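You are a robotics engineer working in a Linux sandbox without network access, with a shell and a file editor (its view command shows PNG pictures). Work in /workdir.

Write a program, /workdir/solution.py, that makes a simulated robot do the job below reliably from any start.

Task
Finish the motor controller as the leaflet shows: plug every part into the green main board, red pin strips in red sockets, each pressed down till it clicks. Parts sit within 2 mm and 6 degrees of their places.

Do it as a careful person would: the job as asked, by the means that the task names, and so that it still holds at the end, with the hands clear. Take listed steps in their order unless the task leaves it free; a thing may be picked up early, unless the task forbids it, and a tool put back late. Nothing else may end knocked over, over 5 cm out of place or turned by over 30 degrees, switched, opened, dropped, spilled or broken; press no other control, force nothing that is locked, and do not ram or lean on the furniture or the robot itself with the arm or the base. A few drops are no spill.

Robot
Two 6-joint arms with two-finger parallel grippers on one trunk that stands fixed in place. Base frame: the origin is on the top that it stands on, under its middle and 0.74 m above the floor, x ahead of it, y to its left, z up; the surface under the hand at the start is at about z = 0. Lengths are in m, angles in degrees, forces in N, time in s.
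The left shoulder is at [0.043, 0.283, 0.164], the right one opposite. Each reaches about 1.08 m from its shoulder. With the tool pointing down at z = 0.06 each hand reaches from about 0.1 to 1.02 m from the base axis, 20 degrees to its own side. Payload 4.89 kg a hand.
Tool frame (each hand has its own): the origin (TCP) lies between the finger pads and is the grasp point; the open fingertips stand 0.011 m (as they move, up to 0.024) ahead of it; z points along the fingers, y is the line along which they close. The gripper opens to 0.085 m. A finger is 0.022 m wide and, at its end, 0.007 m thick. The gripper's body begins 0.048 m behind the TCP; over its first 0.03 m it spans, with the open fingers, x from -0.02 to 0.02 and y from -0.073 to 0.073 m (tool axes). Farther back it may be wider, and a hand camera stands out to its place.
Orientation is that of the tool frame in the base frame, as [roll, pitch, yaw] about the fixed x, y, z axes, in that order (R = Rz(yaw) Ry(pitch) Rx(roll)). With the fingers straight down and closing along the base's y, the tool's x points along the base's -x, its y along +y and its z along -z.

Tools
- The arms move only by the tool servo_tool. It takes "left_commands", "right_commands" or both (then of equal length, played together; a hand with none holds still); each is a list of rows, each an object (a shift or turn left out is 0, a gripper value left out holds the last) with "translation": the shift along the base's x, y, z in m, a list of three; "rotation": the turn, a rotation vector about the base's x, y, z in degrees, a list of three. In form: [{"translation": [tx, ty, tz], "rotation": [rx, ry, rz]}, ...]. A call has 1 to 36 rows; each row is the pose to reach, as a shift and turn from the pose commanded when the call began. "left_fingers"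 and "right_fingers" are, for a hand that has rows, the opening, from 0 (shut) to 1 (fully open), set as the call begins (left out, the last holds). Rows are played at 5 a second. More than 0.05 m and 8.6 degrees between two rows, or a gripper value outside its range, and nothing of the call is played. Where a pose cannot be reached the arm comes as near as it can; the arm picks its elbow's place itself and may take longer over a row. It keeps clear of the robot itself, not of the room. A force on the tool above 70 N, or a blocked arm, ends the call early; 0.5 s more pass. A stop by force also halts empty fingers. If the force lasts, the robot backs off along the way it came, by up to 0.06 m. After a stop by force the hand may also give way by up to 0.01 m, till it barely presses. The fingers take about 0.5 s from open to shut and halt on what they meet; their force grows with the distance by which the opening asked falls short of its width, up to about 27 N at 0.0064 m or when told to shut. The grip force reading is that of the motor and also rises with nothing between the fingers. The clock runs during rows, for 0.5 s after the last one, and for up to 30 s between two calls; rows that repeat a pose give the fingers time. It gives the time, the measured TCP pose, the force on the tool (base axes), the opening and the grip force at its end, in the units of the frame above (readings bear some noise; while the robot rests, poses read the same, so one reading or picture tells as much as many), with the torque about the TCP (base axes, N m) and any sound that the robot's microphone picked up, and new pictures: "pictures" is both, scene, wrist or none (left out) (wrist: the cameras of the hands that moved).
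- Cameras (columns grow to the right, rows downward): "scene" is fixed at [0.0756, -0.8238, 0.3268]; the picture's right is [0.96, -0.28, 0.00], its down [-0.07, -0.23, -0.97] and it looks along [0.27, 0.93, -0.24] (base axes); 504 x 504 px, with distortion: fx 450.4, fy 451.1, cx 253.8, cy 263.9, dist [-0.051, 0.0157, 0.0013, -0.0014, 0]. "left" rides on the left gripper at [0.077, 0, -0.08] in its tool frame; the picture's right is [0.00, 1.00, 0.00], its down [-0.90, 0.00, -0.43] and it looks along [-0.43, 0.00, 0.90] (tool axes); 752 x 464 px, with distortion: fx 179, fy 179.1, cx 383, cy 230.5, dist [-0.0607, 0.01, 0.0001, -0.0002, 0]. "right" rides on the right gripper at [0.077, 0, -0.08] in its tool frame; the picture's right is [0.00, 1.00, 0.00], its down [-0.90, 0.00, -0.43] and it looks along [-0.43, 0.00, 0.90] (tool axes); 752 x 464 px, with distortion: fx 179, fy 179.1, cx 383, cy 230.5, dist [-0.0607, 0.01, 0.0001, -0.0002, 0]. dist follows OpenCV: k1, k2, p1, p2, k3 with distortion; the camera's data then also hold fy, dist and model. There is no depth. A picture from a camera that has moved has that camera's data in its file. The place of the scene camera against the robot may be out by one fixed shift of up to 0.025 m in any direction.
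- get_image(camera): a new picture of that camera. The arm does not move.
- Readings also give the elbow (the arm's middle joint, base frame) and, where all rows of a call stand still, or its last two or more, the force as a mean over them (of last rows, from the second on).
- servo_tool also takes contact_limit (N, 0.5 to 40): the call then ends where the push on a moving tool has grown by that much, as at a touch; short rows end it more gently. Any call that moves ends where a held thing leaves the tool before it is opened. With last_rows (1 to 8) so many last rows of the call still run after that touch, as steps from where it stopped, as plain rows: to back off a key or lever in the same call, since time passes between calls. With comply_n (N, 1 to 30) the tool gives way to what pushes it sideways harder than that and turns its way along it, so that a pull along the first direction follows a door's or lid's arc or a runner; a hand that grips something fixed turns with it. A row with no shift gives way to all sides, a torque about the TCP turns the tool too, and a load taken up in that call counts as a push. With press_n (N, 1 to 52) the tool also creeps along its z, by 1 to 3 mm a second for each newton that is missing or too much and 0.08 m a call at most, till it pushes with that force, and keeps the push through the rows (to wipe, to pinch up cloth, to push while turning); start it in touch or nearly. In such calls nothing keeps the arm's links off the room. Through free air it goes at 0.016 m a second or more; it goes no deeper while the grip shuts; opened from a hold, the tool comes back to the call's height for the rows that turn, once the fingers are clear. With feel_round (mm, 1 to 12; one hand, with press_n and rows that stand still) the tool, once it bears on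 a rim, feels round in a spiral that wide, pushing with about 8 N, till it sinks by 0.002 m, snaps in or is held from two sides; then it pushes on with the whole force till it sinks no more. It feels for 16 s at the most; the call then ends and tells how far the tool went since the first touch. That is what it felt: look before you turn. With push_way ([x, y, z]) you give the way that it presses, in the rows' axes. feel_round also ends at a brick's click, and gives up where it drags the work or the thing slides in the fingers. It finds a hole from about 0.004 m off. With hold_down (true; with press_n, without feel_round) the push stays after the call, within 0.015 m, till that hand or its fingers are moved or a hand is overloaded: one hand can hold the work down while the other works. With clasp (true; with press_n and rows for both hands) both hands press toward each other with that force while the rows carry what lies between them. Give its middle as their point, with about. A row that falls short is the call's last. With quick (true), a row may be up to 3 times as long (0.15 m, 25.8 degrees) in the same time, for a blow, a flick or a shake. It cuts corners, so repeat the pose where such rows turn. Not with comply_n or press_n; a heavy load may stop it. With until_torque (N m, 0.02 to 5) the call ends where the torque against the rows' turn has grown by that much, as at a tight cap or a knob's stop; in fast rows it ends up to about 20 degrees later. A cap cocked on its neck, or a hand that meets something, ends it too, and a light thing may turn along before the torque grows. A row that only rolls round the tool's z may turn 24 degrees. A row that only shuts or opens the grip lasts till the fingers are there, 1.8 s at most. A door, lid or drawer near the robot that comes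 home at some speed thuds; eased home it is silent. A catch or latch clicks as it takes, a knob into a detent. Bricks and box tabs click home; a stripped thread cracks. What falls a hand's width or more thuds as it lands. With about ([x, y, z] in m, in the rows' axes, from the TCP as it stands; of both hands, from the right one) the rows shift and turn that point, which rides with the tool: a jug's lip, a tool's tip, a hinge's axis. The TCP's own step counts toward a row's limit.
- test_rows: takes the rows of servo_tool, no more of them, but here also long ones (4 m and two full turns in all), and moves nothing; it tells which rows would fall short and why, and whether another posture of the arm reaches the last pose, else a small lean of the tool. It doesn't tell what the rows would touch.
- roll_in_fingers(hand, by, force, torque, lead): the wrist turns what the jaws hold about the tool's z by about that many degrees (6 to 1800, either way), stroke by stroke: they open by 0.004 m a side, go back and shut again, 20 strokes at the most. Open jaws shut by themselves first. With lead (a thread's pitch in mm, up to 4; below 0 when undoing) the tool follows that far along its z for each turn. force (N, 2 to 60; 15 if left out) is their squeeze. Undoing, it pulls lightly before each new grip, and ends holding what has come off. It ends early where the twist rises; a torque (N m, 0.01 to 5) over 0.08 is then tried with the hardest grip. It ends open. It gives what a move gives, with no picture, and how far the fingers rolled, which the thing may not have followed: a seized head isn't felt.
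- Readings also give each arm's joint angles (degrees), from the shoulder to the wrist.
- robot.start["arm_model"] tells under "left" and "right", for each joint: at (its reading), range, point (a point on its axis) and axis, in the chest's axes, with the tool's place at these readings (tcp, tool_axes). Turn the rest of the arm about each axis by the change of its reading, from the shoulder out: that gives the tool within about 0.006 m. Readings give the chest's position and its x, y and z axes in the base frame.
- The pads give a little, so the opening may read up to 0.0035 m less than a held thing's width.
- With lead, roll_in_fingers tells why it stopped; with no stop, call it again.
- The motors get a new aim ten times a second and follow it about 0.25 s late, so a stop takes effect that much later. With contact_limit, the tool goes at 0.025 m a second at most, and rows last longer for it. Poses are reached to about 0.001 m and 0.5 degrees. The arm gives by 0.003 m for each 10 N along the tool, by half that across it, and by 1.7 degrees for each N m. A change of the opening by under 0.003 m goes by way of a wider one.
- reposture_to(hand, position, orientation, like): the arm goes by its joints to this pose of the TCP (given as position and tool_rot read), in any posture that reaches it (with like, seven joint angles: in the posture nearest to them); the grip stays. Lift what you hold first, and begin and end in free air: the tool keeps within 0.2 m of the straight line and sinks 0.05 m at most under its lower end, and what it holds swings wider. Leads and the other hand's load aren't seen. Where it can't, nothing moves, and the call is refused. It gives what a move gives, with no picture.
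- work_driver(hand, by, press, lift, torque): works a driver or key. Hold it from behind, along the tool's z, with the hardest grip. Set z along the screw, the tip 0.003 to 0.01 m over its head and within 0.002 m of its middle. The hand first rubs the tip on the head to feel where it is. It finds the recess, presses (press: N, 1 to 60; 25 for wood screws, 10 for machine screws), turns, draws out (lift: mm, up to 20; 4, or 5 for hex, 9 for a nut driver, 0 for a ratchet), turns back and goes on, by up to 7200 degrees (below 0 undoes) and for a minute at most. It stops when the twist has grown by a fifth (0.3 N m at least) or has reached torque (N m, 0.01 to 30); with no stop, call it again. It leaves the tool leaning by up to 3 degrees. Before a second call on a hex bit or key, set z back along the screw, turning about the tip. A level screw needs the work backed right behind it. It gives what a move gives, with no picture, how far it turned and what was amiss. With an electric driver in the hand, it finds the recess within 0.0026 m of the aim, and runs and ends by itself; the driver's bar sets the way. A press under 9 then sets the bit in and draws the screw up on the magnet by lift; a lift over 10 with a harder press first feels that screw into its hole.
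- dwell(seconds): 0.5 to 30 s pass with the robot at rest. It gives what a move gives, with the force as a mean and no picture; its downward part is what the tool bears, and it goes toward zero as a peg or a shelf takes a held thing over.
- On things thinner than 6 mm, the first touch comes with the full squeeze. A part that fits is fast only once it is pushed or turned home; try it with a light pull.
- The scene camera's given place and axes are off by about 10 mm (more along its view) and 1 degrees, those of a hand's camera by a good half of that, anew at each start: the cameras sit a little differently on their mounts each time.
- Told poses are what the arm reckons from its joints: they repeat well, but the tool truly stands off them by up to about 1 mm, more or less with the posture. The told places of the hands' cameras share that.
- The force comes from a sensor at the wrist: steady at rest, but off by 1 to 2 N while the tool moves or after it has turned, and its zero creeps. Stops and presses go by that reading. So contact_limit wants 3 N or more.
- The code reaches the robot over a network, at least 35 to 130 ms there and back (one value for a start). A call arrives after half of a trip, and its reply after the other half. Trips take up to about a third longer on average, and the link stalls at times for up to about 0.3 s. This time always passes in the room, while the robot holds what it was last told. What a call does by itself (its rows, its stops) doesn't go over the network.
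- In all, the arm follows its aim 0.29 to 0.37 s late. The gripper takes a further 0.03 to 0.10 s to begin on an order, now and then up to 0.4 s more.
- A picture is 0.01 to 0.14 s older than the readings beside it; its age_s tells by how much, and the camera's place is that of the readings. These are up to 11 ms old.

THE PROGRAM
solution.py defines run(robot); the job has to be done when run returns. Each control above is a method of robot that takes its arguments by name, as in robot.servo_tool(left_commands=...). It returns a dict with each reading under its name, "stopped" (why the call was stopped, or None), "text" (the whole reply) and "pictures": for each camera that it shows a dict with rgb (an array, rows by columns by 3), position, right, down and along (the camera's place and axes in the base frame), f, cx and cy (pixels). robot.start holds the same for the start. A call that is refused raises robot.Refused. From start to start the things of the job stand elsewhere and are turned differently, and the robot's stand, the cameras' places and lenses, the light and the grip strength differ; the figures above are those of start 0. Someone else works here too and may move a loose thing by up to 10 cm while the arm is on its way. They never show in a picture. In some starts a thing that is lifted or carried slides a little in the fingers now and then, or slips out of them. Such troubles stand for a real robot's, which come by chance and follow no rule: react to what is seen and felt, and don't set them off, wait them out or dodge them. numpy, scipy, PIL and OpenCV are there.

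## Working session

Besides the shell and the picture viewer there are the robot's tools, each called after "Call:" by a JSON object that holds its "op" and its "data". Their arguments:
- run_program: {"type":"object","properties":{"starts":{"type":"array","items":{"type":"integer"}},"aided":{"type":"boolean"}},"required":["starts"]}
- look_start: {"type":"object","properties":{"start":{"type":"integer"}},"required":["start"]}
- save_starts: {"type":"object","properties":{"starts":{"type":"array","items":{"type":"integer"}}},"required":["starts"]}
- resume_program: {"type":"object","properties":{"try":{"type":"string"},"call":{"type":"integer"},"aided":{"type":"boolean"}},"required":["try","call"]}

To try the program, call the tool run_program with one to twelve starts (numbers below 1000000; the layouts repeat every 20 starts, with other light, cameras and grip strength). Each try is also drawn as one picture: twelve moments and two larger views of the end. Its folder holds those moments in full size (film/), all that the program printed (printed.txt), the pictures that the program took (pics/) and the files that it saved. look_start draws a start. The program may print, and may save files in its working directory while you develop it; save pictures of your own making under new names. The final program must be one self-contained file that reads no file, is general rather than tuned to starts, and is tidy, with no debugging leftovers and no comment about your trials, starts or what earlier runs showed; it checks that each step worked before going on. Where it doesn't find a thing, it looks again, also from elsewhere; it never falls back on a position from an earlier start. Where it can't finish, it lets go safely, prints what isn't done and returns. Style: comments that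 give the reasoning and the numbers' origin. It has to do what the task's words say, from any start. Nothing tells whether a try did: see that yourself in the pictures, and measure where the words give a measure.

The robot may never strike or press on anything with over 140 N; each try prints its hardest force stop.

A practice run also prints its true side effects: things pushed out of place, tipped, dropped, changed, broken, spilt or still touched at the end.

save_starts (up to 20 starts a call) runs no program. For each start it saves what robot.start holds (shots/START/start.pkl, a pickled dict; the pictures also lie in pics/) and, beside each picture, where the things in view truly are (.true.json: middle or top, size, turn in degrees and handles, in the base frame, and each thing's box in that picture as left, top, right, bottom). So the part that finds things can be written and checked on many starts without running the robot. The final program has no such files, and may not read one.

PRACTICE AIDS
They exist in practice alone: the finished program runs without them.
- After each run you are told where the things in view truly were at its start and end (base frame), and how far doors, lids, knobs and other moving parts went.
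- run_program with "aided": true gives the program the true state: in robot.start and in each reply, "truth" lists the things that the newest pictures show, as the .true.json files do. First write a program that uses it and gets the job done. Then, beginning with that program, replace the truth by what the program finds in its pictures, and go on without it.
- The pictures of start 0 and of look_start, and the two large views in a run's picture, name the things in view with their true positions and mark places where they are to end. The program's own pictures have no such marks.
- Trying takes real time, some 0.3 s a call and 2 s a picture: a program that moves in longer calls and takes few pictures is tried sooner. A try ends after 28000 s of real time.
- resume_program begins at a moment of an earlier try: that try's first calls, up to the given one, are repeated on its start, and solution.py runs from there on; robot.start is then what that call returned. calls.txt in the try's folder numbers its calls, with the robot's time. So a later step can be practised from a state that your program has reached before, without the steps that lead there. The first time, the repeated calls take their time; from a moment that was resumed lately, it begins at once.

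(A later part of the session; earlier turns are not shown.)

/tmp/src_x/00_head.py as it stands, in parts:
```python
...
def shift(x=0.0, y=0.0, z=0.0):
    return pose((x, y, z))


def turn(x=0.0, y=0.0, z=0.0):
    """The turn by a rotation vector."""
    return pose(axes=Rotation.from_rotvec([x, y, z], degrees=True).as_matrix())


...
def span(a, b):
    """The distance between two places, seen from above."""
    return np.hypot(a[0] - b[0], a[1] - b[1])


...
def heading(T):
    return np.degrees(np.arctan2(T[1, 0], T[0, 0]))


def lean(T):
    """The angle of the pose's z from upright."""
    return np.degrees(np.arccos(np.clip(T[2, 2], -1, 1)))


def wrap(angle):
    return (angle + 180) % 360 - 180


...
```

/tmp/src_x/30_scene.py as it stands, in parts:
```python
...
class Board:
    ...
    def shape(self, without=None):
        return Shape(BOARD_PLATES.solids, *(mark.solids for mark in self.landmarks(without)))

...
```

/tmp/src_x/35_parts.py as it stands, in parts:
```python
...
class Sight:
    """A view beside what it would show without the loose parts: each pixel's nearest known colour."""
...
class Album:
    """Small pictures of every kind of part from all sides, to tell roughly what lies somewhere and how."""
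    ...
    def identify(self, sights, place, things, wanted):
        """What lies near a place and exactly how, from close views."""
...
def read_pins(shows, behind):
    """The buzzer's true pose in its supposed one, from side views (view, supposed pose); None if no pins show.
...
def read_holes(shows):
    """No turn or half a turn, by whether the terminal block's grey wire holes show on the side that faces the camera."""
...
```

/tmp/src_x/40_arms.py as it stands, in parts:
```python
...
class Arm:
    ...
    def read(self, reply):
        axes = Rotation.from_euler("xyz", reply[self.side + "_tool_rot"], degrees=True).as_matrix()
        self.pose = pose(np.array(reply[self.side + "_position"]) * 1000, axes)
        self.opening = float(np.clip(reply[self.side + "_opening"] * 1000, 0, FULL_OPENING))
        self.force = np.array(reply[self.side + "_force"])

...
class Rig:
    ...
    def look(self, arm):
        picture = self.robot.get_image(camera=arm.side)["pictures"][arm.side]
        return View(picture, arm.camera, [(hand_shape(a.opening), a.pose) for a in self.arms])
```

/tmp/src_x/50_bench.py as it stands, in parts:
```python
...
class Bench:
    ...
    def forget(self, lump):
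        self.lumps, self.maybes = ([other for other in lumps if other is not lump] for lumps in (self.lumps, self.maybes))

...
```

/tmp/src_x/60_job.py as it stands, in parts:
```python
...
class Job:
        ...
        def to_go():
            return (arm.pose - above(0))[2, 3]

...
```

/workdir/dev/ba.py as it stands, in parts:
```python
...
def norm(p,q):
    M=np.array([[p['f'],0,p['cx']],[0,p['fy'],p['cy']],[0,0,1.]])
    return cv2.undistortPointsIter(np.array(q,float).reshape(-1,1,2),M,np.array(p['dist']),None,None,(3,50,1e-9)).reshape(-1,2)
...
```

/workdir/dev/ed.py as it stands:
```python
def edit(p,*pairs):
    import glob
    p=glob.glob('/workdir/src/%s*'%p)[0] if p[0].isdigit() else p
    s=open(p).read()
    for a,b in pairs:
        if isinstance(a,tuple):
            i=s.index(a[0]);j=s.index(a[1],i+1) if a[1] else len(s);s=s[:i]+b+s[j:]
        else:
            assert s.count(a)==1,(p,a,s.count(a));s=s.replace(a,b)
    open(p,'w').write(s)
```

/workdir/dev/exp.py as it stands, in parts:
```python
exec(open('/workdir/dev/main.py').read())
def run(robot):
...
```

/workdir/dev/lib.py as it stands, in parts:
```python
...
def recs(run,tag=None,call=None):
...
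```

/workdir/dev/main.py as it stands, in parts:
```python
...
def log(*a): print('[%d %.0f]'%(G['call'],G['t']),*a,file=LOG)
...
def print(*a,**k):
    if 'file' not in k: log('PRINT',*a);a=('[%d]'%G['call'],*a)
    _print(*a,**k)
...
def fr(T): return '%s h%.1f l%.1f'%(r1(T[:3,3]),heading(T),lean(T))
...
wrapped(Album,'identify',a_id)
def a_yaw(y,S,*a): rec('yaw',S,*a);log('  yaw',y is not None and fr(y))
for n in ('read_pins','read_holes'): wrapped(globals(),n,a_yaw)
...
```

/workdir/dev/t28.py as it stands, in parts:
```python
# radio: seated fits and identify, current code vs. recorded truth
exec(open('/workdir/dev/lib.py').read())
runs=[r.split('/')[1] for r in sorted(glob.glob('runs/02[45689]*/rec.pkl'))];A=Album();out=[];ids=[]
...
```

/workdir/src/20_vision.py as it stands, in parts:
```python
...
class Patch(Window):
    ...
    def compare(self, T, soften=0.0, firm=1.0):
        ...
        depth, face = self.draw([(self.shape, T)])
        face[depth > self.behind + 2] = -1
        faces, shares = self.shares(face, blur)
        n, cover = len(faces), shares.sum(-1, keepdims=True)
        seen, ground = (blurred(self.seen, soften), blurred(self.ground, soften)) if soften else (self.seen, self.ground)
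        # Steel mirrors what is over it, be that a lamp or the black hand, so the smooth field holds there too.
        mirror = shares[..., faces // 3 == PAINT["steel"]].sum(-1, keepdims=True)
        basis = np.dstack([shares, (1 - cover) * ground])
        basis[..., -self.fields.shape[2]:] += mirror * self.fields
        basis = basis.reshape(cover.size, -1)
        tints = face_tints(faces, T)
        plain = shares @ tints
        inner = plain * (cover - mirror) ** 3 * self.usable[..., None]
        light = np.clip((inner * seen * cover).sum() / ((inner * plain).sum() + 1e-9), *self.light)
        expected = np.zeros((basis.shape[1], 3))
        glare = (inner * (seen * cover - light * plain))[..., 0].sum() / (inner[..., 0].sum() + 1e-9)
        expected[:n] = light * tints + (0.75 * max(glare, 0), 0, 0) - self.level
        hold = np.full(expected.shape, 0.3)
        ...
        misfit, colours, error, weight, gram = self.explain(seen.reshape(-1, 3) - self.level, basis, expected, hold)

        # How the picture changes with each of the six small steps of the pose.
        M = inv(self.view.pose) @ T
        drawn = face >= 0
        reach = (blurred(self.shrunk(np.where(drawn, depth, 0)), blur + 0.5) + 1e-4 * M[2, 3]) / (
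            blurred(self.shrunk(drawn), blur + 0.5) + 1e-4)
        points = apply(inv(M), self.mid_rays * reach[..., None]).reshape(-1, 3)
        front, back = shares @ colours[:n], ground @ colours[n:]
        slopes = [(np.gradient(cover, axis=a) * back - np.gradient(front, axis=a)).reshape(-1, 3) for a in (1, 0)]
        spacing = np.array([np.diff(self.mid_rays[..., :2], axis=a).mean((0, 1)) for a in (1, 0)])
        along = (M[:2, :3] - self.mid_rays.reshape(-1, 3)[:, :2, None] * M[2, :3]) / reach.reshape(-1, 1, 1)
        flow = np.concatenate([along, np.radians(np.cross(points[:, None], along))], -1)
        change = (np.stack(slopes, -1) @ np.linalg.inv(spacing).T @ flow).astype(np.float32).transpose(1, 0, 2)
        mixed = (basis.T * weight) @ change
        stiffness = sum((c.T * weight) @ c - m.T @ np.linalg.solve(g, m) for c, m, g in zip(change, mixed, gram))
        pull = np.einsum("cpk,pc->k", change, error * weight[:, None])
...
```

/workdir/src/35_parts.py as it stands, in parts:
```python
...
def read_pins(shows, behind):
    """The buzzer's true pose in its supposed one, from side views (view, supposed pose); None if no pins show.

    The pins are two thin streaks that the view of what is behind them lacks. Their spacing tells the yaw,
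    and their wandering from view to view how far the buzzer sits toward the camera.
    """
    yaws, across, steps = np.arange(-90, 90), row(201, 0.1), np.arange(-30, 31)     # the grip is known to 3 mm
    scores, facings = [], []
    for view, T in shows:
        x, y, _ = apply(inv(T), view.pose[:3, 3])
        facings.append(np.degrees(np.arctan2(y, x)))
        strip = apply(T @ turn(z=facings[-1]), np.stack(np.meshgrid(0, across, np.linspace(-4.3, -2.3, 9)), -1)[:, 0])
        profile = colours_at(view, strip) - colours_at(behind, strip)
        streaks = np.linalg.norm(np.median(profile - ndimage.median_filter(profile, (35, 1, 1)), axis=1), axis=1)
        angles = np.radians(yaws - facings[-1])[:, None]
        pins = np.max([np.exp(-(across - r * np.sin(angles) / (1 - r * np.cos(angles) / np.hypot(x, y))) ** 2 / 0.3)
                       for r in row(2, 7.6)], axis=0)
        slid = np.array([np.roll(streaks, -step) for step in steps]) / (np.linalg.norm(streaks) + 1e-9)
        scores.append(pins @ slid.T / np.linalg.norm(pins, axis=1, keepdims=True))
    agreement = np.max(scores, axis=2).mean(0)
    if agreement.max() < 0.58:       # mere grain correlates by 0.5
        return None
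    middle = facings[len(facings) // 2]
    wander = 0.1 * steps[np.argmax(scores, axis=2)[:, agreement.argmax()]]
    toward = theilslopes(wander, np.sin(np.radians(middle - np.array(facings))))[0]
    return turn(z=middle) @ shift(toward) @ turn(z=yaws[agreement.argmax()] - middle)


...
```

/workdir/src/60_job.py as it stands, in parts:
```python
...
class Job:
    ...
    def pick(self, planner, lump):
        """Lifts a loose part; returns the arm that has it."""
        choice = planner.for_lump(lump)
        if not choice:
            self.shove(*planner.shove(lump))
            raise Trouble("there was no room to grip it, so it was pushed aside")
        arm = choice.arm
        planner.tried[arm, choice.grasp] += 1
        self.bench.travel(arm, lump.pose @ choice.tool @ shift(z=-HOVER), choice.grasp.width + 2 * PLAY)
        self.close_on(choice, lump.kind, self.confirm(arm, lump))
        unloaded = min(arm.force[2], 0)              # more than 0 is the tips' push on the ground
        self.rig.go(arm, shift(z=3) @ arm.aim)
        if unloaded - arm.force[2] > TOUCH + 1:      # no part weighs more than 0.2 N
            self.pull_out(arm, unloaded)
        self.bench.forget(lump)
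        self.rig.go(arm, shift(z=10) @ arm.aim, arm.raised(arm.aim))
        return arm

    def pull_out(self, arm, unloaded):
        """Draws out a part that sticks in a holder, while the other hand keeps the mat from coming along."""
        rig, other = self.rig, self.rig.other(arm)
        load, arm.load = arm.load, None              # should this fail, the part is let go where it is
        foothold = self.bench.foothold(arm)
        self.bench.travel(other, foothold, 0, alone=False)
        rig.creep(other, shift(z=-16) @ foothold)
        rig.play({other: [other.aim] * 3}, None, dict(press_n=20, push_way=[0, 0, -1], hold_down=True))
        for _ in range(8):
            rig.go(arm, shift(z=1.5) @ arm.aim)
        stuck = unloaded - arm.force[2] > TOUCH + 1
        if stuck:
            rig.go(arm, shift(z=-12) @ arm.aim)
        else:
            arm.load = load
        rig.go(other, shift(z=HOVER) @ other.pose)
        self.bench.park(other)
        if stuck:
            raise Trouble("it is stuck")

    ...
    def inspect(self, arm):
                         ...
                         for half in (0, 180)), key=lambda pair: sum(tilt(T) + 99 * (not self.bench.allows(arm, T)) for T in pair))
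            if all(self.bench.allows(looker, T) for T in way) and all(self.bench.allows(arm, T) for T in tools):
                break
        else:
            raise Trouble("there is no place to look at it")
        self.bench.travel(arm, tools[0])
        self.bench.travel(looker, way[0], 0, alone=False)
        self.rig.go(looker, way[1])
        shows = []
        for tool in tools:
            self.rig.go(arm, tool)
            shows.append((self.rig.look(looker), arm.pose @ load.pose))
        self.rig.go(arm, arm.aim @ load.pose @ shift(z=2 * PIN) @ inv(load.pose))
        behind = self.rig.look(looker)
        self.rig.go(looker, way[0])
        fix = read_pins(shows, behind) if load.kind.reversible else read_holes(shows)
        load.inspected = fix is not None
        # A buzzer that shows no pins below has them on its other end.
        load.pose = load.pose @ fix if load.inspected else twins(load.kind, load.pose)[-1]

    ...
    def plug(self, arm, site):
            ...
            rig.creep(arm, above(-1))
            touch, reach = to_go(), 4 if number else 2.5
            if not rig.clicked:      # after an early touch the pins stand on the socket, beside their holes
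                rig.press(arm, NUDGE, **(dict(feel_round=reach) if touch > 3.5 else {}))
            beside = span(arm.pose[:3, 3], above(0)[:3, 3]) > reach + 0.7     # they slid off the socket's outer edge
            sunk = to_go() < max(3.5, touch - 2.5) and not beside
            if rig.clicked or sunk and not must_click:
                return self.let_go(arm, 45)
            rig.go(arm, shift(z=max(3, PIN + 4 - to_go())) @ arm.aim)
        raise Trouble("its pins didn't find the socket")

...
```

```bash
cd /workdir; cat > /tmp/e.py <<'E'
exec(open('dev/ed.py').read())
edit('20',("        basis[..., -self.fields.shape[2]:] += mirror * self.fields\n","        smooth = slice(-self.fields.shape[2], None)\n        basis[..., smooth] += mirror * self.fields\n"),
("front, back = shares @ colours[:n], ground @ colours[n:]","front, back = shares @ colours[:n] + mirror * (self.fields @ colours[smooth]), ground @ colours[n:]"))
E
python3 /tmp/e.py; cat > dev/t30.py <<'E'
# identify on all recorded cases with a true loose part near the place; prints per-kind likeness and the wrong ones
exec(open('/workdir/dev/lib.py').read())
import collections
runs=[r.split('/')[1] for a in sys.argv[1:] for r in sorted(glob.glob('runs/%s*/rec.pkl'%a))];A=Album();L=collections.defaultdict(list);bad=[];duds=[]
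for r in runs:
    for c,a,tr in recs(r,'identify'):
        ts=[t for t in tr if any(k.name in t['name'] for k in KINDS) and span(np.array(t['centre'])*1e3,a[1])<25]
        things=[tuple(x) for x in a[2]];l=A.identify([Sight(v,things) for v in a[0]],a[1],things,a[3])
        if not ts: duds.append(round(float(l.likeness),2));continue
        t=min(ts,key=lambda t:span(np.array(t['centre'])*1e3,l.place));d=np.linalg.norm(np.array(t['centre'])*1e3-l.place)
        ok=l.kind.name in t['name'] and abs(lean(l.pose)-t['tilt'])<12 and d<3 and (l.kind.reversible or l.kind.hides_yaw or t['tilt']>30 or abs(wrap(heading(l.pose)-t['yaw']))<12)
        if ok: L[l.kind.name[:5]].append(l.likeness)
        elif l.likeness>.1 or t['centre'][2]<.03: bad.append('%s@%d %s as %s %.2f'%(r,c,t['name'][:14],l.kind.name[:5],l.likeness))
print({k:(len(v),round(float(min(v)),2),round(float(np.median(v)),2)) for k,v in L.items()});print(bad);print('duds',len(duds),sorted(duds)[-6:])
E
(SRC=/tmp/src_025 python3 dev/t30.py 028 026 > /tmp/a.txt 2>&1 &  (python3 dev/t28.py seat; python3 dev/t30.py 028 026) > /tmp/b.txt 2>&1; wait); cat /tmp/a.txt /tmp/b.txt
```

```text
Still running in the background as job /tmp/bash_jobs.1000/57bf4656b589 (pid 8959).
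```

```bash
cd /workdir; cat /tmp/a.txt /tmp/b.txt; cat > /tmp/e.py <<'E'
exec(open('dev/ed.py').read())
edit('35',('''    """The buzzer's true pose in its supposed one, from side views (view, supposed pose); None if no pins show.
''','''    """The buzzer's true pose in its supposed one (None if no pins show), and whether the last side views bear it out.
'''),
("""    agreement = np.max(scores, axis=2).mean(0)
    if agreement.max() < 0.58:       # mere grain correlates by 0.5
        return None
    middle = facings[len(facings) // 2]
    wander = 0.1 * steps[np.argmax(scores, axis=2)[:, agreement.argmax()]]
""","""    agreement = np.max(scores, axis=2)       # by view and yaw
    k = agreement.sum(0).argmax()
    if agreement[:, k].mean() < 0.58:        # mere grain correlates by 0.5
        return None, True
    middle = facings[len(facings) // 2]
    wander = 0.1 * steps[np.argmax(scores, axis=2)[:, k]]
"""),
("    return turn(z=middle) @ shift(toward) @ turn(z=yaws[agreement.argmax()] - middle)\n",
"    dissent = (agreement.max(1) - agreement[:, k])[-2:].sum()\n    return turn(z=middle) @ shift(toward) @ turn(z=yaws[k] - middle), dissent < 0.2\n"))
edit('60',(("        shows = []\n","        load.inspected = fix"),'''        for _ in range(3):       # it may turn in the fingers meanwhile
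            shows = []           # each view with the part's supposed pose
            for tool in tools:
                self.rig.go(arm, tool)
                shows.append((self.rig.look(looker), arm.pose @ load.pose))
            self.rig.go(arm, arm.aim @ load.pose @ shift(z=2 * PIN) @ inv(load.pose))
            fix, steady = read_pins(shows, self.rig.look(looker)) if load.kind.reversible else (read_holes(shows), True)
            if steady:
                break
            tools.reverse()
        self.rig.go(looker, way[0])
'''),
(("        unloaded = min(arm.force[2], 0)","        self.bench.forget(lump)\n        self.rig.go(arm, shift(z=10)"),"        self.lift(arm)\n"),
("    def pull_out(self",'''    def lift(self, arm):
        """Raises the held part a little, and feels whether anything hangs on it."""
        unloaded = min(arm.force[2], 0)              # more than 0 is a push on the ground
        self.rig.go(arm, shift(z=3) @ arm.aim)
        if unloaded - arm.force[2] > TOUCH + 1:      # no part weighs more than 0.2 N
            self.pull_out(arm, unloaded)

    def pull_out(self'''),
("            rig.go(arm, shift(z=max(3, PIN + 4 - to_go())) @ arm.aim)\n","            self.lift(arm)\n            rig.go(arm, shift(z=max(0, PIN + 4 - to_go())) @ arm.aim)\n"),
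("sticks in a holder, while the other hand keeps the mat from coming along","sticks, while the other hand keeps the mat or the board from coming along"))
edit('dev/main.py',("log('  yaw',y is not None and fr(y))","y,s=y if isinstance(y,tuple) else (y,'');log('  yaw',y is not None and fr(y),s)"))
E
python3 /tmp/e.py; grep -h -B1 "pn.*20\|'press_n': 20" runs/02[457]*/log.txt | head -3; python3 - <<'E'
import re,glob
for r in ('027_start45','024_start27'):
    print(open(f'runs/{r}/calls.txt').read()[:0])
E
```

```text
{'stepp': (56, 0.41, 0.65), 'proce': (14, 0.55, 0.67), 'radio': (18, 0.4, 0.61), 'relay': (21, 0.47, 0.62), 'red b': (16, 0.33, 0.8), 'yello': (15, 0.5, 0.77), 'buzze': (13, 0.65, 0.87), 'termi': (14, 0.59, 0.8)}
['028_start67@269 red blade fuse as buzze -0.22', '028_start69@212 black radio mo as radio 0.39', '028_start69@212 black radio mo as radio 0.29', '028_start69@232 orange termina as buzze -0.32', '028_start69@562 orange termina as buzze -0.18', '026_start45@302 yellow blade f as yello -0.02', '026_start50@367 white buzzer as buzze -0.13', '026_start62@108 black relay as buzze -0.08', '026_start62@200 black radio mo as buzze -0.55']
duds 5 [-0.89, -0.43, -0.29, 0.07, 0.12]
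69 like [-1.41 -1.34 -1.25 -1.2  -0.36 -0.34 -0.3  -0.28] 0.2002976713700798 
diff [-0.07 -0.04 -0.    0.18  0.21  0.22  0.22  0.23] 
off [0.37 0.37 0.4  0.45 0.59 0.62 0.64 2.65] 0.16840319807467188

{'stepp': (56, 0.41, 0.65), 'proce': (14, 0.56, 0.68), 'radio': (20, 0.46, 0.61), 'relay': (21, 0.46, 0.61), 'red b': (16, 0.5, 0.81), 'yello': (15, 0.56, 0.81), 'buzze': (13, 0.66, 0.88), 'termi': (14, 0.59, 0.8)}
['028_start67@269 red blade fuse as buzze -0.17', '028_start69@232 orange termina as buzze -0.39', '028_start69@562 orange termina as buzze -0.15', '026_start45@302 yellow blade f as yello -0.01', '026_start50@367 white buzzer as buzze -0.13', '026_start62@108 black relay as buzze -0.47', '026_start62@200 black radio mo as buzze -0.95']
duds 5 [-0.84, -0.11, 0.07, 0.2, 0.24]
[239 429]    r {'contact_limit': 4} [200.7  32.6  46. ] F [0.6, 0.5, 1.0] op 0.0 ['stopped in row 12 (right hand): TOUCH']
[240 431]    r {'press_n': 20} [200.1  32.2  45.5] F [-2.3, -1.0, 21.4] op 0.0 
--
```

Call:
{"op": "run_program", "data": {"starts": [72,73,74,75,76,77,79], "aided": true}}

```text
start 72: the program ran to its end; ended at 866 s after 438 calls; force stops 0; side effects: none; picture: runs/029_start72/film.png
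truly, at the start (base frame, m): green main board middle [0.316, -0.033, 0.021], turned 95.0 degrees; purple stepper driver middle [0.475, 0.033, 0.019], turned -18.0 degrees; purple stepper driver middle [0.184, 0.168, 0.019], turned 164.0 degrees; purple stepper driver middle [0.234, 0.202, 0.019], turned 130.0 degrees; purple stepper driver middle [0.446, -0.058, 0.019], turned 140.0 degrees; blue processor board middle [0.419, 0.305, 0.015], turned -59.0 degrees; black radio module middle [0.419, 0.147, 0.015], turned 95.0 degrees; black relay middle [0.358, -0.314, 0.024], turned 124.0 degrees; red blade fuse middle [0.255, 0.141, 0.01], turned 65.0 degrees; yellow blade fuse middle [0.404, -0.197, 0.01], turned 167.0 degrees; orange terminal block middle [0.413, 0.013, 0.019], turned -124.0 degrees; white buzzer middle [0.261, -0.291, 0.017], turned 37.0 degrees; motor controller leaflet middle [0.62, -0.02, 0.133], turned -90.0 degrees; grey work mat middle [0.311, 0.001, 0.013], turned -86.0 degrees
truly, at the end (base frame, m): green main board middle [0.317, -0.033, 0.021], turned 95.0 degrees; purple stepper driver middle [0.288, -0.095, 0.038], turned 94.0 degrees; purple stepper driver middle [0.285, -0.055, 0.038], turned 94.0 degrees; purple stepper driver middle [0.282, -0.016, 0.038], turned 94.0 degrees; purple stepper driver middle [0.279, 0.024, 0.038], turned 94.0 degrees; blue processor board middle [0.325, -0.081, 0.034], turned 94.0 degrees; black radio module middle [0.32, -0.019, 0.033], turned 94.0 degrees; black relay middle [0.317, 0.027, 0.043], turned 95.0 degrees; red blade fuse middle [0.363, -0.087, 0.036], turned 95.0 degrees; yellow blade fuse middle [0.36, -0.046, 0.036], turned 94.0 degrees; orange terminal block middle [0.354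, 0.02, 0.038], turned 95.0 degrees; white buzzer middle [0.357, -0.013, 0.036], turned 95.0 degrees
[437] All parts are plugged in.

start 73: the program ran to its end; ended at 881 s after 433 calls; force stops 0; side effects: none; picture: runs/029_start73/film.png
truly, at the start (base frame, m): green main board middle [0.238, -0.088, 0.021], turned -123.0 degrees; purple stepper driver middle [0.409, 0.289, 0.011], turned 0.0 degrees; purple stepper driver middle [0.297, 0.219, 0.019], turned 83.0 degrees; purple stepper driver middle [0.519, -0.043, 0.019], turned 94.0 degrees; purple stepper driver middle [0.433, 0.192, 0.019], turned -17.0 degrees; blue processor board middle [0.461, 0.011, 0.015], turned 18.0 degrees; black radio module middle [0.519, 0.218, 0.015], turned -116.0 degrees; black relay middle [0.487, 0.07, 0.024], turned 40.0 degrees; red blade fuse middle [0.256, -0.322, 0.01], turned -30.0 degrees; yellow blade fuse middle [0.53, -0.159, 0.01], turned -44.0 degrees; orange terminal block middle [0.337, -0.31, 0.019], turned 73.0 degrees; white buzzer middle [0.504, -0.093, 0.017], turned 38.0 degrees; motor controller leaflet middle [0.669, -0.021, 0.133], turned -90.0 degrees; grey work mat middle [0.375, -0.07, 0.013], turned -90.0 degrees
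truly, at the end (base frame, m): green main board middle [0.238, -0.088, 0.021], turned -124.0 degrees; purple stepper driver middle [0.299, -0.056, 0.038], turned -124.0 degrees; purple stepper driver middle [0.233, -0.156, 0.038], turned -124.0 degrees; purple stepper driver middle [0.277, -0.09, 0.038], turned -124.0 degrees; purple stepper driver middle [0.255, -0.123, 0.038], turned -124.0 degrees; blue processor board middle [0.261, -0.045, 0.034], turned -124.0 degrees; black radio module middle [0.227, -0.097, 0.033], turned -124.0 degrees; black relay middle [0.201, -0.135, 0.043], turned -123.0 degrees; red blade fuse middle [0.235, -0.017, 0.036], turned -124.0 degrees; yellow blade fuse middle [0.212, -0.051, 0.036], turned 56.0 degrees; orange terminal block middle [0.176, -0.106, 0.038], turned -124.0 degrees; white buzzer middle [0.194, -0.079, 0.036], turned 55.0 degrees
[432] All parts are plugged in.

start 74: the program ran to its end; ended at 900 s after 461 calls; force stops 0; side effects: none; picture: runs/029_start74/film.png
truly, at the start (base frame, m): green main board middle [0.25, 0.0, 0.02], turned 88.0 degrees; purple stepper driver middle [0.361, 0.04, 0.019], turned -9.0 degrees; purple stepper driver middle [0.338, 0.283, 0.019], turned 33.0 degrees; purple stepper driver middle [0.25, 0.143, 0.019], turned -40.0 degrees; purple stepper driver middle [0.417, 0.388, 0.011], turned -29.0 degrees; blue processor board middle [0.428, 0.206, 0.015], turned 35.0 degrees; black radio module middle [0.414, -0.119, 0.015], turned 102.0 degrees; black relay middle [0.278, -0.23, 0.024], turned 66.0 degrees; red blade fuse middle [0.52, 0.06, 0.01], turned -17.0 degrees; yellow blade fuse middle [0.513, -0.169, 0.01], turned -91.0 degrees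; orange terminal block middle [0.487, 0.019, 0.019], turned 68.0 degrees; white buzzer middle [0.261, -0.193, 0.017], turned 178.0 degrees; motor controller leaflet middle [0.67, 0.03, 0.133], turned -90.0 degrees; grey work mat middle [0.375, 0.03, 0.013], turned -90.0 degrees
truly, at the end (base frame, m): green main board middle [0.25, 0.0, 0.02], turned 89.0 degrees; purple stepper driver middle [0.217, 0.02, 0.037], turned 89.0 degrees; purple stepper driver middle [0.218, 0.06, 0.037], turned 89.0 degrees; purple stepper driver middle [0.216, -0.02, 0.037], turned 89.0 degrees; purple stepper driver middle [0.215, -0.06, 0.037], turned 88.0 degrees; blue processor board middle [0.254, -0.049, 0.034], turned 89.0 degrees; black radio module middle [0.255, 0.013, 0.033], turned 89.0 degrees; black relay middle [0.256, 0.06, 0.042], turned 89.0 degrees; red blade fuse middle [0.29, -0.059, 0.036], turned 89.0 degrees; yellow blade fuse middle [0.291, -0.017, 0.036], turned 89.0 degrees; orange terminal block middle [0.293, 0.049, 0.038], turned 89.0 degrees; white buzzer middle [0.292, 0.016, 0.036], turned -92.0 degrees
[460] All parts are plugged in.

start 75: the program ran to its end; ended at 865 s after 459 calls; force stops 0; side effects: none; picture: runs/029_start75/film.png
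truly, at the start (base frame, m): green main board middle [0.33, 0.13, 0.021], turned -90.0 degrees; purple stepper driver middle [0.431, 0.122, 0.019], turned 27.0 degrees; purple stepper driver middle [0.275, 0.283, 0.019], turned -160.0 degrees; purple stepper driver middle [0.477, 0.382, 0.019], turned 172.0 degrees; purple stepper driver middle [0.18, 0.022, 0.019], turned -123.0 degrees; blue processor board middle [0.47, 0.295, 0.015], turned -102.0 degrees; black radio module middle [0.385, 0.485, 0.007], turned 175.0 degrees; black relay middle [0.206, -0.048, 0.024], turned -131.0 degrees; red blade fuse middle [0.425, -0.164, 0.01], turned 20.0 degrees; yellow blade fuse middle [0.439, -0.133, 0.01], turned -14.0 degrees; orange terminal block middle [0.368, -0.006, 0.019], turned -179.0 degrees; white buzzer middle [0.3, 0.006, 0.017], turned -180.0 degrees; motor controller leaflet middle [0.616, 0.08, 0.133], turned -88.0 degrees; grey work mat middle [0.325, 0.13, 0.013], turned -90.0 degrees
truly, at the end (base frame, m): green main board middle [0.33, 0.13, 0.021], turned -90.0 degrees; purple stepper driver middle [0.363, 0.19, 0.038], turned -90.0 degrees; purple stepper driver middle [0.363, 0.11, 0.038], turned -90.0 degrees; purple stepper driver middle [0.363, 0.15, 0.038], turned -90.0 degrees; purple stepper driver middle [0.363, 0.07, 0.038], turned -91.0 degrees; blue processor board middle [0.325, 0.179, 0.034], turned -91.0 degrees; black radio module middle [0.325, 0.116, 0.033], turned -90.0 degrees; black relay middle [0.325, 0.07, 0.043], turned -90.0 degrees; red blade fuse middle [0.288, 0.188, 0.036], turned -91.0 degrees; yellow blade fuse middle [0.288, 0.147, 0.037], turned 90.0 degrees; orange terminal block middle [0.288, 0.08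, 0.038], turned -90.0 degrees; white buzzer middle [0.288, 0.113, 0.036], turned -92.0 degrees
[181] processor board: it doesn't click down into its socket
[458] All parts are plugged in.

start 76: the program ran to its end; ended at 1008 s after 525 calls; force stops 0; side effects: none; picture: runs/029_start76/film.png
truly, at the start (base frame, m): green main board middle [0.252, 0.068, 0.021], turned -94.0 degrees; purple stepper driver middle [0.473, 0.108, 0.019], turned 56.0 degrees; purple stepper driver middle [0.532, 0.306, 0.019], turned 149.0 degrees; purple stepper driver middle [0.4, 0.022, 0.019], turned -54.0 degrees; purple stepper driver middle [0.354, 0.404, 0.019], turned 107.0 degrees; blue processor board middle [0.319, 0.287, 0.015], turned 58.0 degrees; black radio module middle [0.424, -0.049, 0.015], turned -51.0 degrees; black relay middle [0.369, -0.253, 0.024], turned 6.0 degrees; red blade fuse middle [0.434, 0.051, 0.01], turned 80.0 degrees; yellow blade fuse middle [0.491, -0.216, 0.01], turned 41.0 degrees; orange terminal block middle [0.387, -0.016, 0.019], turned -89.0 degrees; white buzzer middle [0.37, 0.06, 0.017], turned 46.0 degrees; motor controller leaflet middle [0.665, 0.102, 0.133], turned -88.0 degrees; grey work mat middle [0.375, 0.08, 0.013], turned -90.0 degrees
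truly, at the end (base frame, m): green main board middle [0.252, 0.068, 0.021], turned -94.0 degrees; purple stepper driver middle [0.29, 0.125, 0.038], turned -95.0 degrees; purple stepper driver middle [0.281, 0.006, 0.038], turned -95.0 degrees; purple stepper driver middle [0.287, 0.085, 0.038], turned -95.0 degrees; purple stepper driver middle [0.284, 0.046, 0.038], turned -95.0 degrees; blue processor board middle [0.251, 0.117, 0.034], turned -95.0 degrees; black radio module middle [0.247, 0.054, 0.033], turned -95.0 degrees; black relay middle [0.243, 0.009, 0.043], turned -95.0 degrees; red blade fuse middle [0.215, 0.129, 0.036], turned 85.0 degrees; yellow blade fuse middle [0.212, 0.088, 0.036], turned -93.0 degrees; orange terminal block middle [0.207, 0.021, 0.038], turned -95.0 degrees; white buzzer middle [0.209, 0.054, 0.036], turned 85.0 degrees
[77] stepper driver: it no longer lies where it was
[165] stepper driver: the stepper driver slipped out of the fingers
[215] stepper driver: it doesn't stand right in its socket
[524] All parts are plugged in.

start 77: the program ran to its end; ended at 2489 s after 1184 calls; force stops 0; side effects: none; picture: runs/029_start77/film.png
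truly, at the start (base frame, m): green main board middle [0.385, -0.082, 0.021], turned -89.0 degrees; purple stepper driver middle [0.492, 0.23, 0.019], turned -26.0 degrees; purple stepper driver middle [0.523, 0.119, 0.019], turned 58.0 degrees; purple stepper driver middle [0.538, -0.033, 0.019], turned -122.0 degrees; purple stepper driver middle [0.51, 0.024, 0.019], turned 154.0 degrees; blue processor board middle [0.462, 0.121, 0.027], turned 18.0 degrees; black radio module middle [0.273, 0.158, 0.015], turned 94.0 degrees; black relay middle [0.252, -0.27, 0.024], turned -57.0 degrees; red blade fuse middle [0.491, -0.166, 0.01], turned 138.0 degrees; yellow blade fuse middle [0.274, -0.169, 0.01], turned 126.0 degrees; orange terminal block middle [0.24, -0.352, 0.019], turned -33.0 degrees; white buzzer middle [0.272, -0.216, 0.017], turned 12.0 degrees; motor controller leaflet middle [0.67, -0.07, 0.133], turned -90.0 degrees; grey work mat middle [0.38, -0.082, 0.013], turned -89.0 degrees
truly, at the end (base frame, m): green main board middle [0.386, -0.082, 0.021], turned -89.0 degrees; purple stepper driver middle [0.42, -0.142, 0.038], turned -89.0 degrees; purple stepper driver middle [0.419, -0.102, 0.038], turned -89.0 degrees; purple stepper driver middle [0.418, -0.022, 0.038], turned -90.0 degrees; purple stepper driver middle [0.418, -0.062, 0.038], turned -89.0 degrees; blue processor board middle [0.38, -0.034, 0.034], turned -89.0 degrees; black radio module middle [0.381, -0.096, 0.033], turned -89.0 degrees; black relay middle [0.382, -0.142, 0.043], turned -89.0 degrees; red blade fuse middle [0.343, -0.026, 0.036], turned -89.0 degrees; yellow blade fuse middle [0.343, -0.067, 0.036], turned 90.0 degrees; orange terminal block middle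 [0.344, -0.133, 0.038], turned -89.0 degrees; white buzzer middle [0.344, -0.1, 0.036], turned -90.0 degrees
[65] stepper driver: it doesn't stand right in its socket
[144] stepper driver: its pins didn't find the socket
[224] stepper driver: its pins didn't find the socket
[298] stepper driver: it doesn't stand right in its socket
[340] stepper driver: it doesn't stand right in its socket
[418] stepper driver: its pins didn't find the socket
[498] stepper driver: its pins didn't find the socket
[562] stepper driver: it doesn't click down into its socket
[588] stepper driver: there was no room to grip it, so it was pushed aside
[614] stepper driver: the fingers met something on their way to it
[640] stepper driver: there was no room to grip it, so it was pushed aside
[695] stepper driver: it doesn't click down into its socket
[790] stepper driver: it is stuck, and there is no room to hold down what it sticks in
[899] radio module: it doesn't click down into its socket
[1183] All parts are plugged in.

start 79: the program ran to its end; ended at 986 s after 505 calls; force stops 0; side effects: none; picture: runs/029_start79/film.png
truly, at the start (base frame, m): green main board middle [0.33, 0.08, 0.021], turned -90.0 degrees; purple stepper driver middle [0.35, 0.408, 0.019], turned 15.0 degrees; purple stepper driver middle [0.202, 0.09, 0.019], turned 52.0 degrees; purple stepper driver middle [0.253, 0.225, 0.019], turned 88.0 degrees; purple stepper driver middle [0.443, -0.113, 0.019], turned -12.0 degrees; blue processor board middle [0.356, 0.448, 0.007], turned -16.0 degrees; black radio module middle [0.483, 0.14, 0.015], turned 58.0 degrees; black relay middle [0.166, -0.014, 0.024], turned 117.0 degrees; red blade fuse middle [0.271, -0.218, 0.01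], turned 94.0 degrees; yellow blade fuse middle [0.481, -0.019, 0.01], turned -118.0 degrees; orange terminal block middle [0.478, -0.134, 0.019], turned -121.0 degrees; white buzzer middle [0.297, -0.175, 0.017], turned 159.0 degrees; motor controller leaflet middle [0.62, 0.08, 0.133], turned -90.0 degrees; grey work mat middle [0.325, 0.08, 0.013], turned -90.0 degrees
truly, at the end (base frame, m): green main board middle [0.331, 0.08, 0.021], turned -90.0 degrees; purple stepper driver middle [0.364, 0.02, 0.038], turned -90.0 degrees; purple stepper driver middle [0.364, 0.14, 0.038], turned -90.0 degrees; purple stepper driver middle [0.364, 0.1, 0.038], turned -90.0 degrees; purple stepper driver middle [0.364, 0.06, 0.038], turned -90.0 degrees; blue processor board middle [0.326, 0.128, 0.034], turned -90.0 degrees; black radio module middle [0.326, 0.066, 0.033], turned -90.0 degrees; black relay middle [0.326, 0.02, 0.043], turned -90.0 degrees; red blade fuse middle [0.289, 0.137, 0.036], turned 90.0 degrees; yellow blade fuse middle [0.289, 0.096, 0.036], turned 90.0 degrees; orange terminal block middle [0.289, 0.03, 0.038], turned -90.0 degrees; white buzzer middle [0.289, 0.063, 0.036], turned -89.0 degrees
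[98] stepper driver: it doesn't click down into its socket
[162] stepper driver: the stepper driver slipped out of the fingers
[504] All parts are plugged in.
```

```bash
cd /workdir; ls; ls runs | tail -20; wc -l src/*; cat dev/sum.sh; cat dev/main.py
```

```text
dev
o.png
pics
runs
shots
solution.py
src
start0
026_start46
026_start50
026_start58
026_start62
026_start63
027_start45
028_start60
028_start64
028_start67
028_start68
028_start69
028_start71
028_start72
029_start72
029_start73
029_start74
029_start75
029_start76
029_start77
029_start79
   101 src/00_head.py
   160 src/10_shapes.py
    33 src/15_kinds.py
   296 src/20_vision.py
   163 src/30_scene.py
   321 src/35_parts.py
   176 src/40_arms.py
   131 src/45_grasps.py
   236 src/50_bench.py
   137 src/55_planner.py
   359 src/60_job.py
  2113 total
#!/bin/bash
for r in /workdir/runs/$1*; do echo "$(basename $r): $(grep -h 'VERDICT\|END cpu\|Error' $r/log.txt | tr '\n' ' ' | sed 's/  */ /g')"; done
exec(open('/workdir/dev/lib.py').read())
import resource,traceback
LOG=open('log.txt','w',buffering=1);REC=[];G={'n':0,'t':0,'truth':[],'call':0}
def log(*a): print('[%d %.0f]'%(G['call'],G['t']),*a,file=LOG)
_print=print
def print(*a,**k):
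    if 'file' not in k: log('PRINT',*a);a=('[%d]'%G['call'],*a)
    _print(*a,**k)
KNOWN=('time','left_','right_','chest','left joints','right joints','head pan')
def extra(o): return [l[:150] for l in o['text'].split('\n') if l and not l.startswith(KNOWN)]
def r1(x): return np.round(x,1)
def fr(T): return '%s h%.1f l%.1f'%(r1(T[:3,3]),heading(T),lean(T))
def truth_of(kind,p,R=np.eye(3)):
    t=min((t for t in G['truth'] if kind in t['name']),key=lambda t:np.linalg.norm(np.array(t['centre'])*1e3-p),default=None)
    return '' if t is None else 'TRUE d%s y%d t%d'%(r1((np.array(t['centre'])*1e3-p)@R),t['yaw'],t['tilt'])
class Spy:
    def __init__(s,r): s.r=r;s.start=r.start;s.Refused=r.Refused
    def servo_tool(s,**k):
        o=s.r.servo_tool(**k);G['call']+=1;G['t']=o['time'];e=extra(o);opt={a:b for a,b in k.items() if a in('contact_limit','press_n','feel_round')}
        for h in ('left','right'):
            if h+'_commands' in k and (e or opt or k.get(h+'_fingers')==0): log('  ',h[0],opt or '',r1(np.array(o[h+'_position'])*1e3),'F',o[h+'_force'],'op %.1f'%(o[h+'_opening']*1e3),[x.replace('the force on the tool changed by as much as was asked','TOUCH').split('; the commanded')[0] for x in e] or '')
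        return o
    def get_image(s,**k):
        o=s.r.get_image(**k);G['call']+=1;G['n']+=1;G['truth']=o.get('truth',[]);return o
def wrapped(owner,name,after=None,before=None):
    f=owner[name] if isinstance(owner,dict) else getattr(owner,name)
    def g(*a,**k):
        if before: before(*a,**k)
        r=f(*a,**k)
        if after: after(r,*a,**k)
        return r
    owner.__setitem__(name,g) if isinstance(owner,dict) else setattr(owner,name,g)
def slim(x):
    if isinstance(x,View): return ('view',x.number,{k:getattr(x,k) for k in ('told','focal','centre','lens','size')},x.camera.mount,x.camera.gain,slim(x.hands))
    if isinstance(x,Sight): return slim(x.view)
    if isinstance(x,Shape): return ('shape',x.paint,x.low,x.high,x.round)
    if isinstance(x,Kind): return ('kind',x.name)
    if isinstance(x,(list,tuple)): return [slim(y) for y in x]
    return x
RECF=open('rec.pkl','wb')
def rec(tag,*a): pickle.dump((tag,G['call'],slim(a),G['truth']),RECF);RECF.flush()
def a_look(v,*a): v.number=G['call']
wrapped(Rig,'look',a_look)
def a_loc(r,view,kind,guess,things,frame,*a):
    raw,like=r;m=kind.shape.middle;R=frame[:3,:3];rec('locate',view,kind,guess,things,frame,*a);who=sys._getframe(2).f_code.co_name
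    st={'check_load':R[:,0],'hand_over':(guess-view.pose)[:3,3]}.get(who,UP)
    log('  ',who,'like %.2f'%like,r1(drift(view,kind,guess,raw,st)@R),r1(turn_between(guess,raw)@R),truth_of(kind.name,apply(guess,m),R),'h%.0f l%.0f'%(heading(guess),lean(guess)))
wrapped(globals(),'locate',a_loc)
def a_id(l,s,sights,place,things,k):
    rec('identify',sights,place,things,k);log('  identify',r1(place),l.kind.name[:6],'like %.2f'%l.likeness,fr(l.pose)+' '+truth_of(l.kind.name,l.place) if l.likeness>.1 else '')
wrapped(Album,'identify',a_id)
def a_yaw(y,S,*a): rec('yaw',S,*a);y,s=y if isinstance(y,tuple) else (y,'');log('  yaw',y is not None and fr(y),s)
for n in ('read_pins','read_holes'): wrapped(globals(),n,a_yaw)
def a_cal(T,c,S): log('cal',len(S),r1(step_between(pose(),c.mount)),fr(T),'rms %.2f'%c.res.std(),truth_of('main',T[:3,3]))
wrapped(globals(),'fit_mount',a_cal,lambda c,S:rec('cal',S))
wrapped(Bench,'follow_board',lambda r,s,*a:log('  board',r and fr(s.board.pose)),lambda s,v,*a:rec('board',v,s.board.pose,[x.filled for x in s.board.sites]))
wrapped(Bench,'take_stock',lambda r,s,v:(rec('stock',v,s.things()),log('stock',len(s.hints),'mat',fr(s.mat),'leaf',fr(s.leaflet))))
def desc(c):
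    f=c.grasp.frame;return '%s%s%.0f/%.0f%s'%(c.arm.side[0].upper(),'xyz'[abs(f[:3,1]).argmax()],c.grasp.width,tilt(f),r1(apply(c.tool,(0,0,tip_depth(c.grasp.width)))))+(' > '+desc(c.taker) if c.taker else '')
for n in ('for_lump','for_load'): wrapped(Planner,n,lambda c,*a,n=n:log(' ',n,c and '%s (%.1f)'%(desc(c),c.score)))
wrapped(Job,'fill',before=lambda s,site,*a:log('FILL',site.kind.name,site.place))
wrapped(Planner,'shove',lambda r,*a:log('  SHOVE',r[0].side,fr(r[1]),fr(r[2])))
wrapped(Job,'push_home',lambda r,j,s:log('  home',r1(min((a.aim[2,3] for a in j.rig.arms))-30)))
_run=run
def run(robot):
    try: _run(Spy(robot))
    except Exception: log(traceback.format_exc());raise
    log('END cpu %.0f s, mem %d MB'%(time.process_time(),resource.getrusage(0).ru_maxrss/1024))
def a_end(r,job):
    arm=job.rig.arms[0]
    for a in job.rig.arms:
        job.rig.look(a)
        if sum('main' in t['name'] for t in G['truth']): break
    B=[t for t in G['truth'] if 'main' in t['name']]
    if not B: return
    B=shift(*np.array(B[0]['centre'][:2])*1e3,SOCKET_TOP)@turn(z=B[0]['yaw']);bad=[]
    for s in job.board.sites:
        p=apply(B@shift(*s.place),s.kind.shape.middle);t=min((t for t in G['truth'] if s.kind.name in t['name']),key=lambda t:np.linalg.norm(np.array(t['centre'])*1e3-p),default=None)
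        if t is None: bad.append(s.kind.name+' unseen');continue
        d=np.array(t['centre'])*1e3-p;y=wrap(t['yaw']-heading(B));y=wrap(2*y)/2 if s.kind.reversible else y
        if np.linalg.norm(d)>1.7 or abs(y)>3 or t['tilt']>2: bad.append('%s %s y%d t%d'%(s.kind.name,r1(d),y,t['tilt']))
    log('VERDICT',bad or 'ok')
wrapped(Job,'run',a_end)
```

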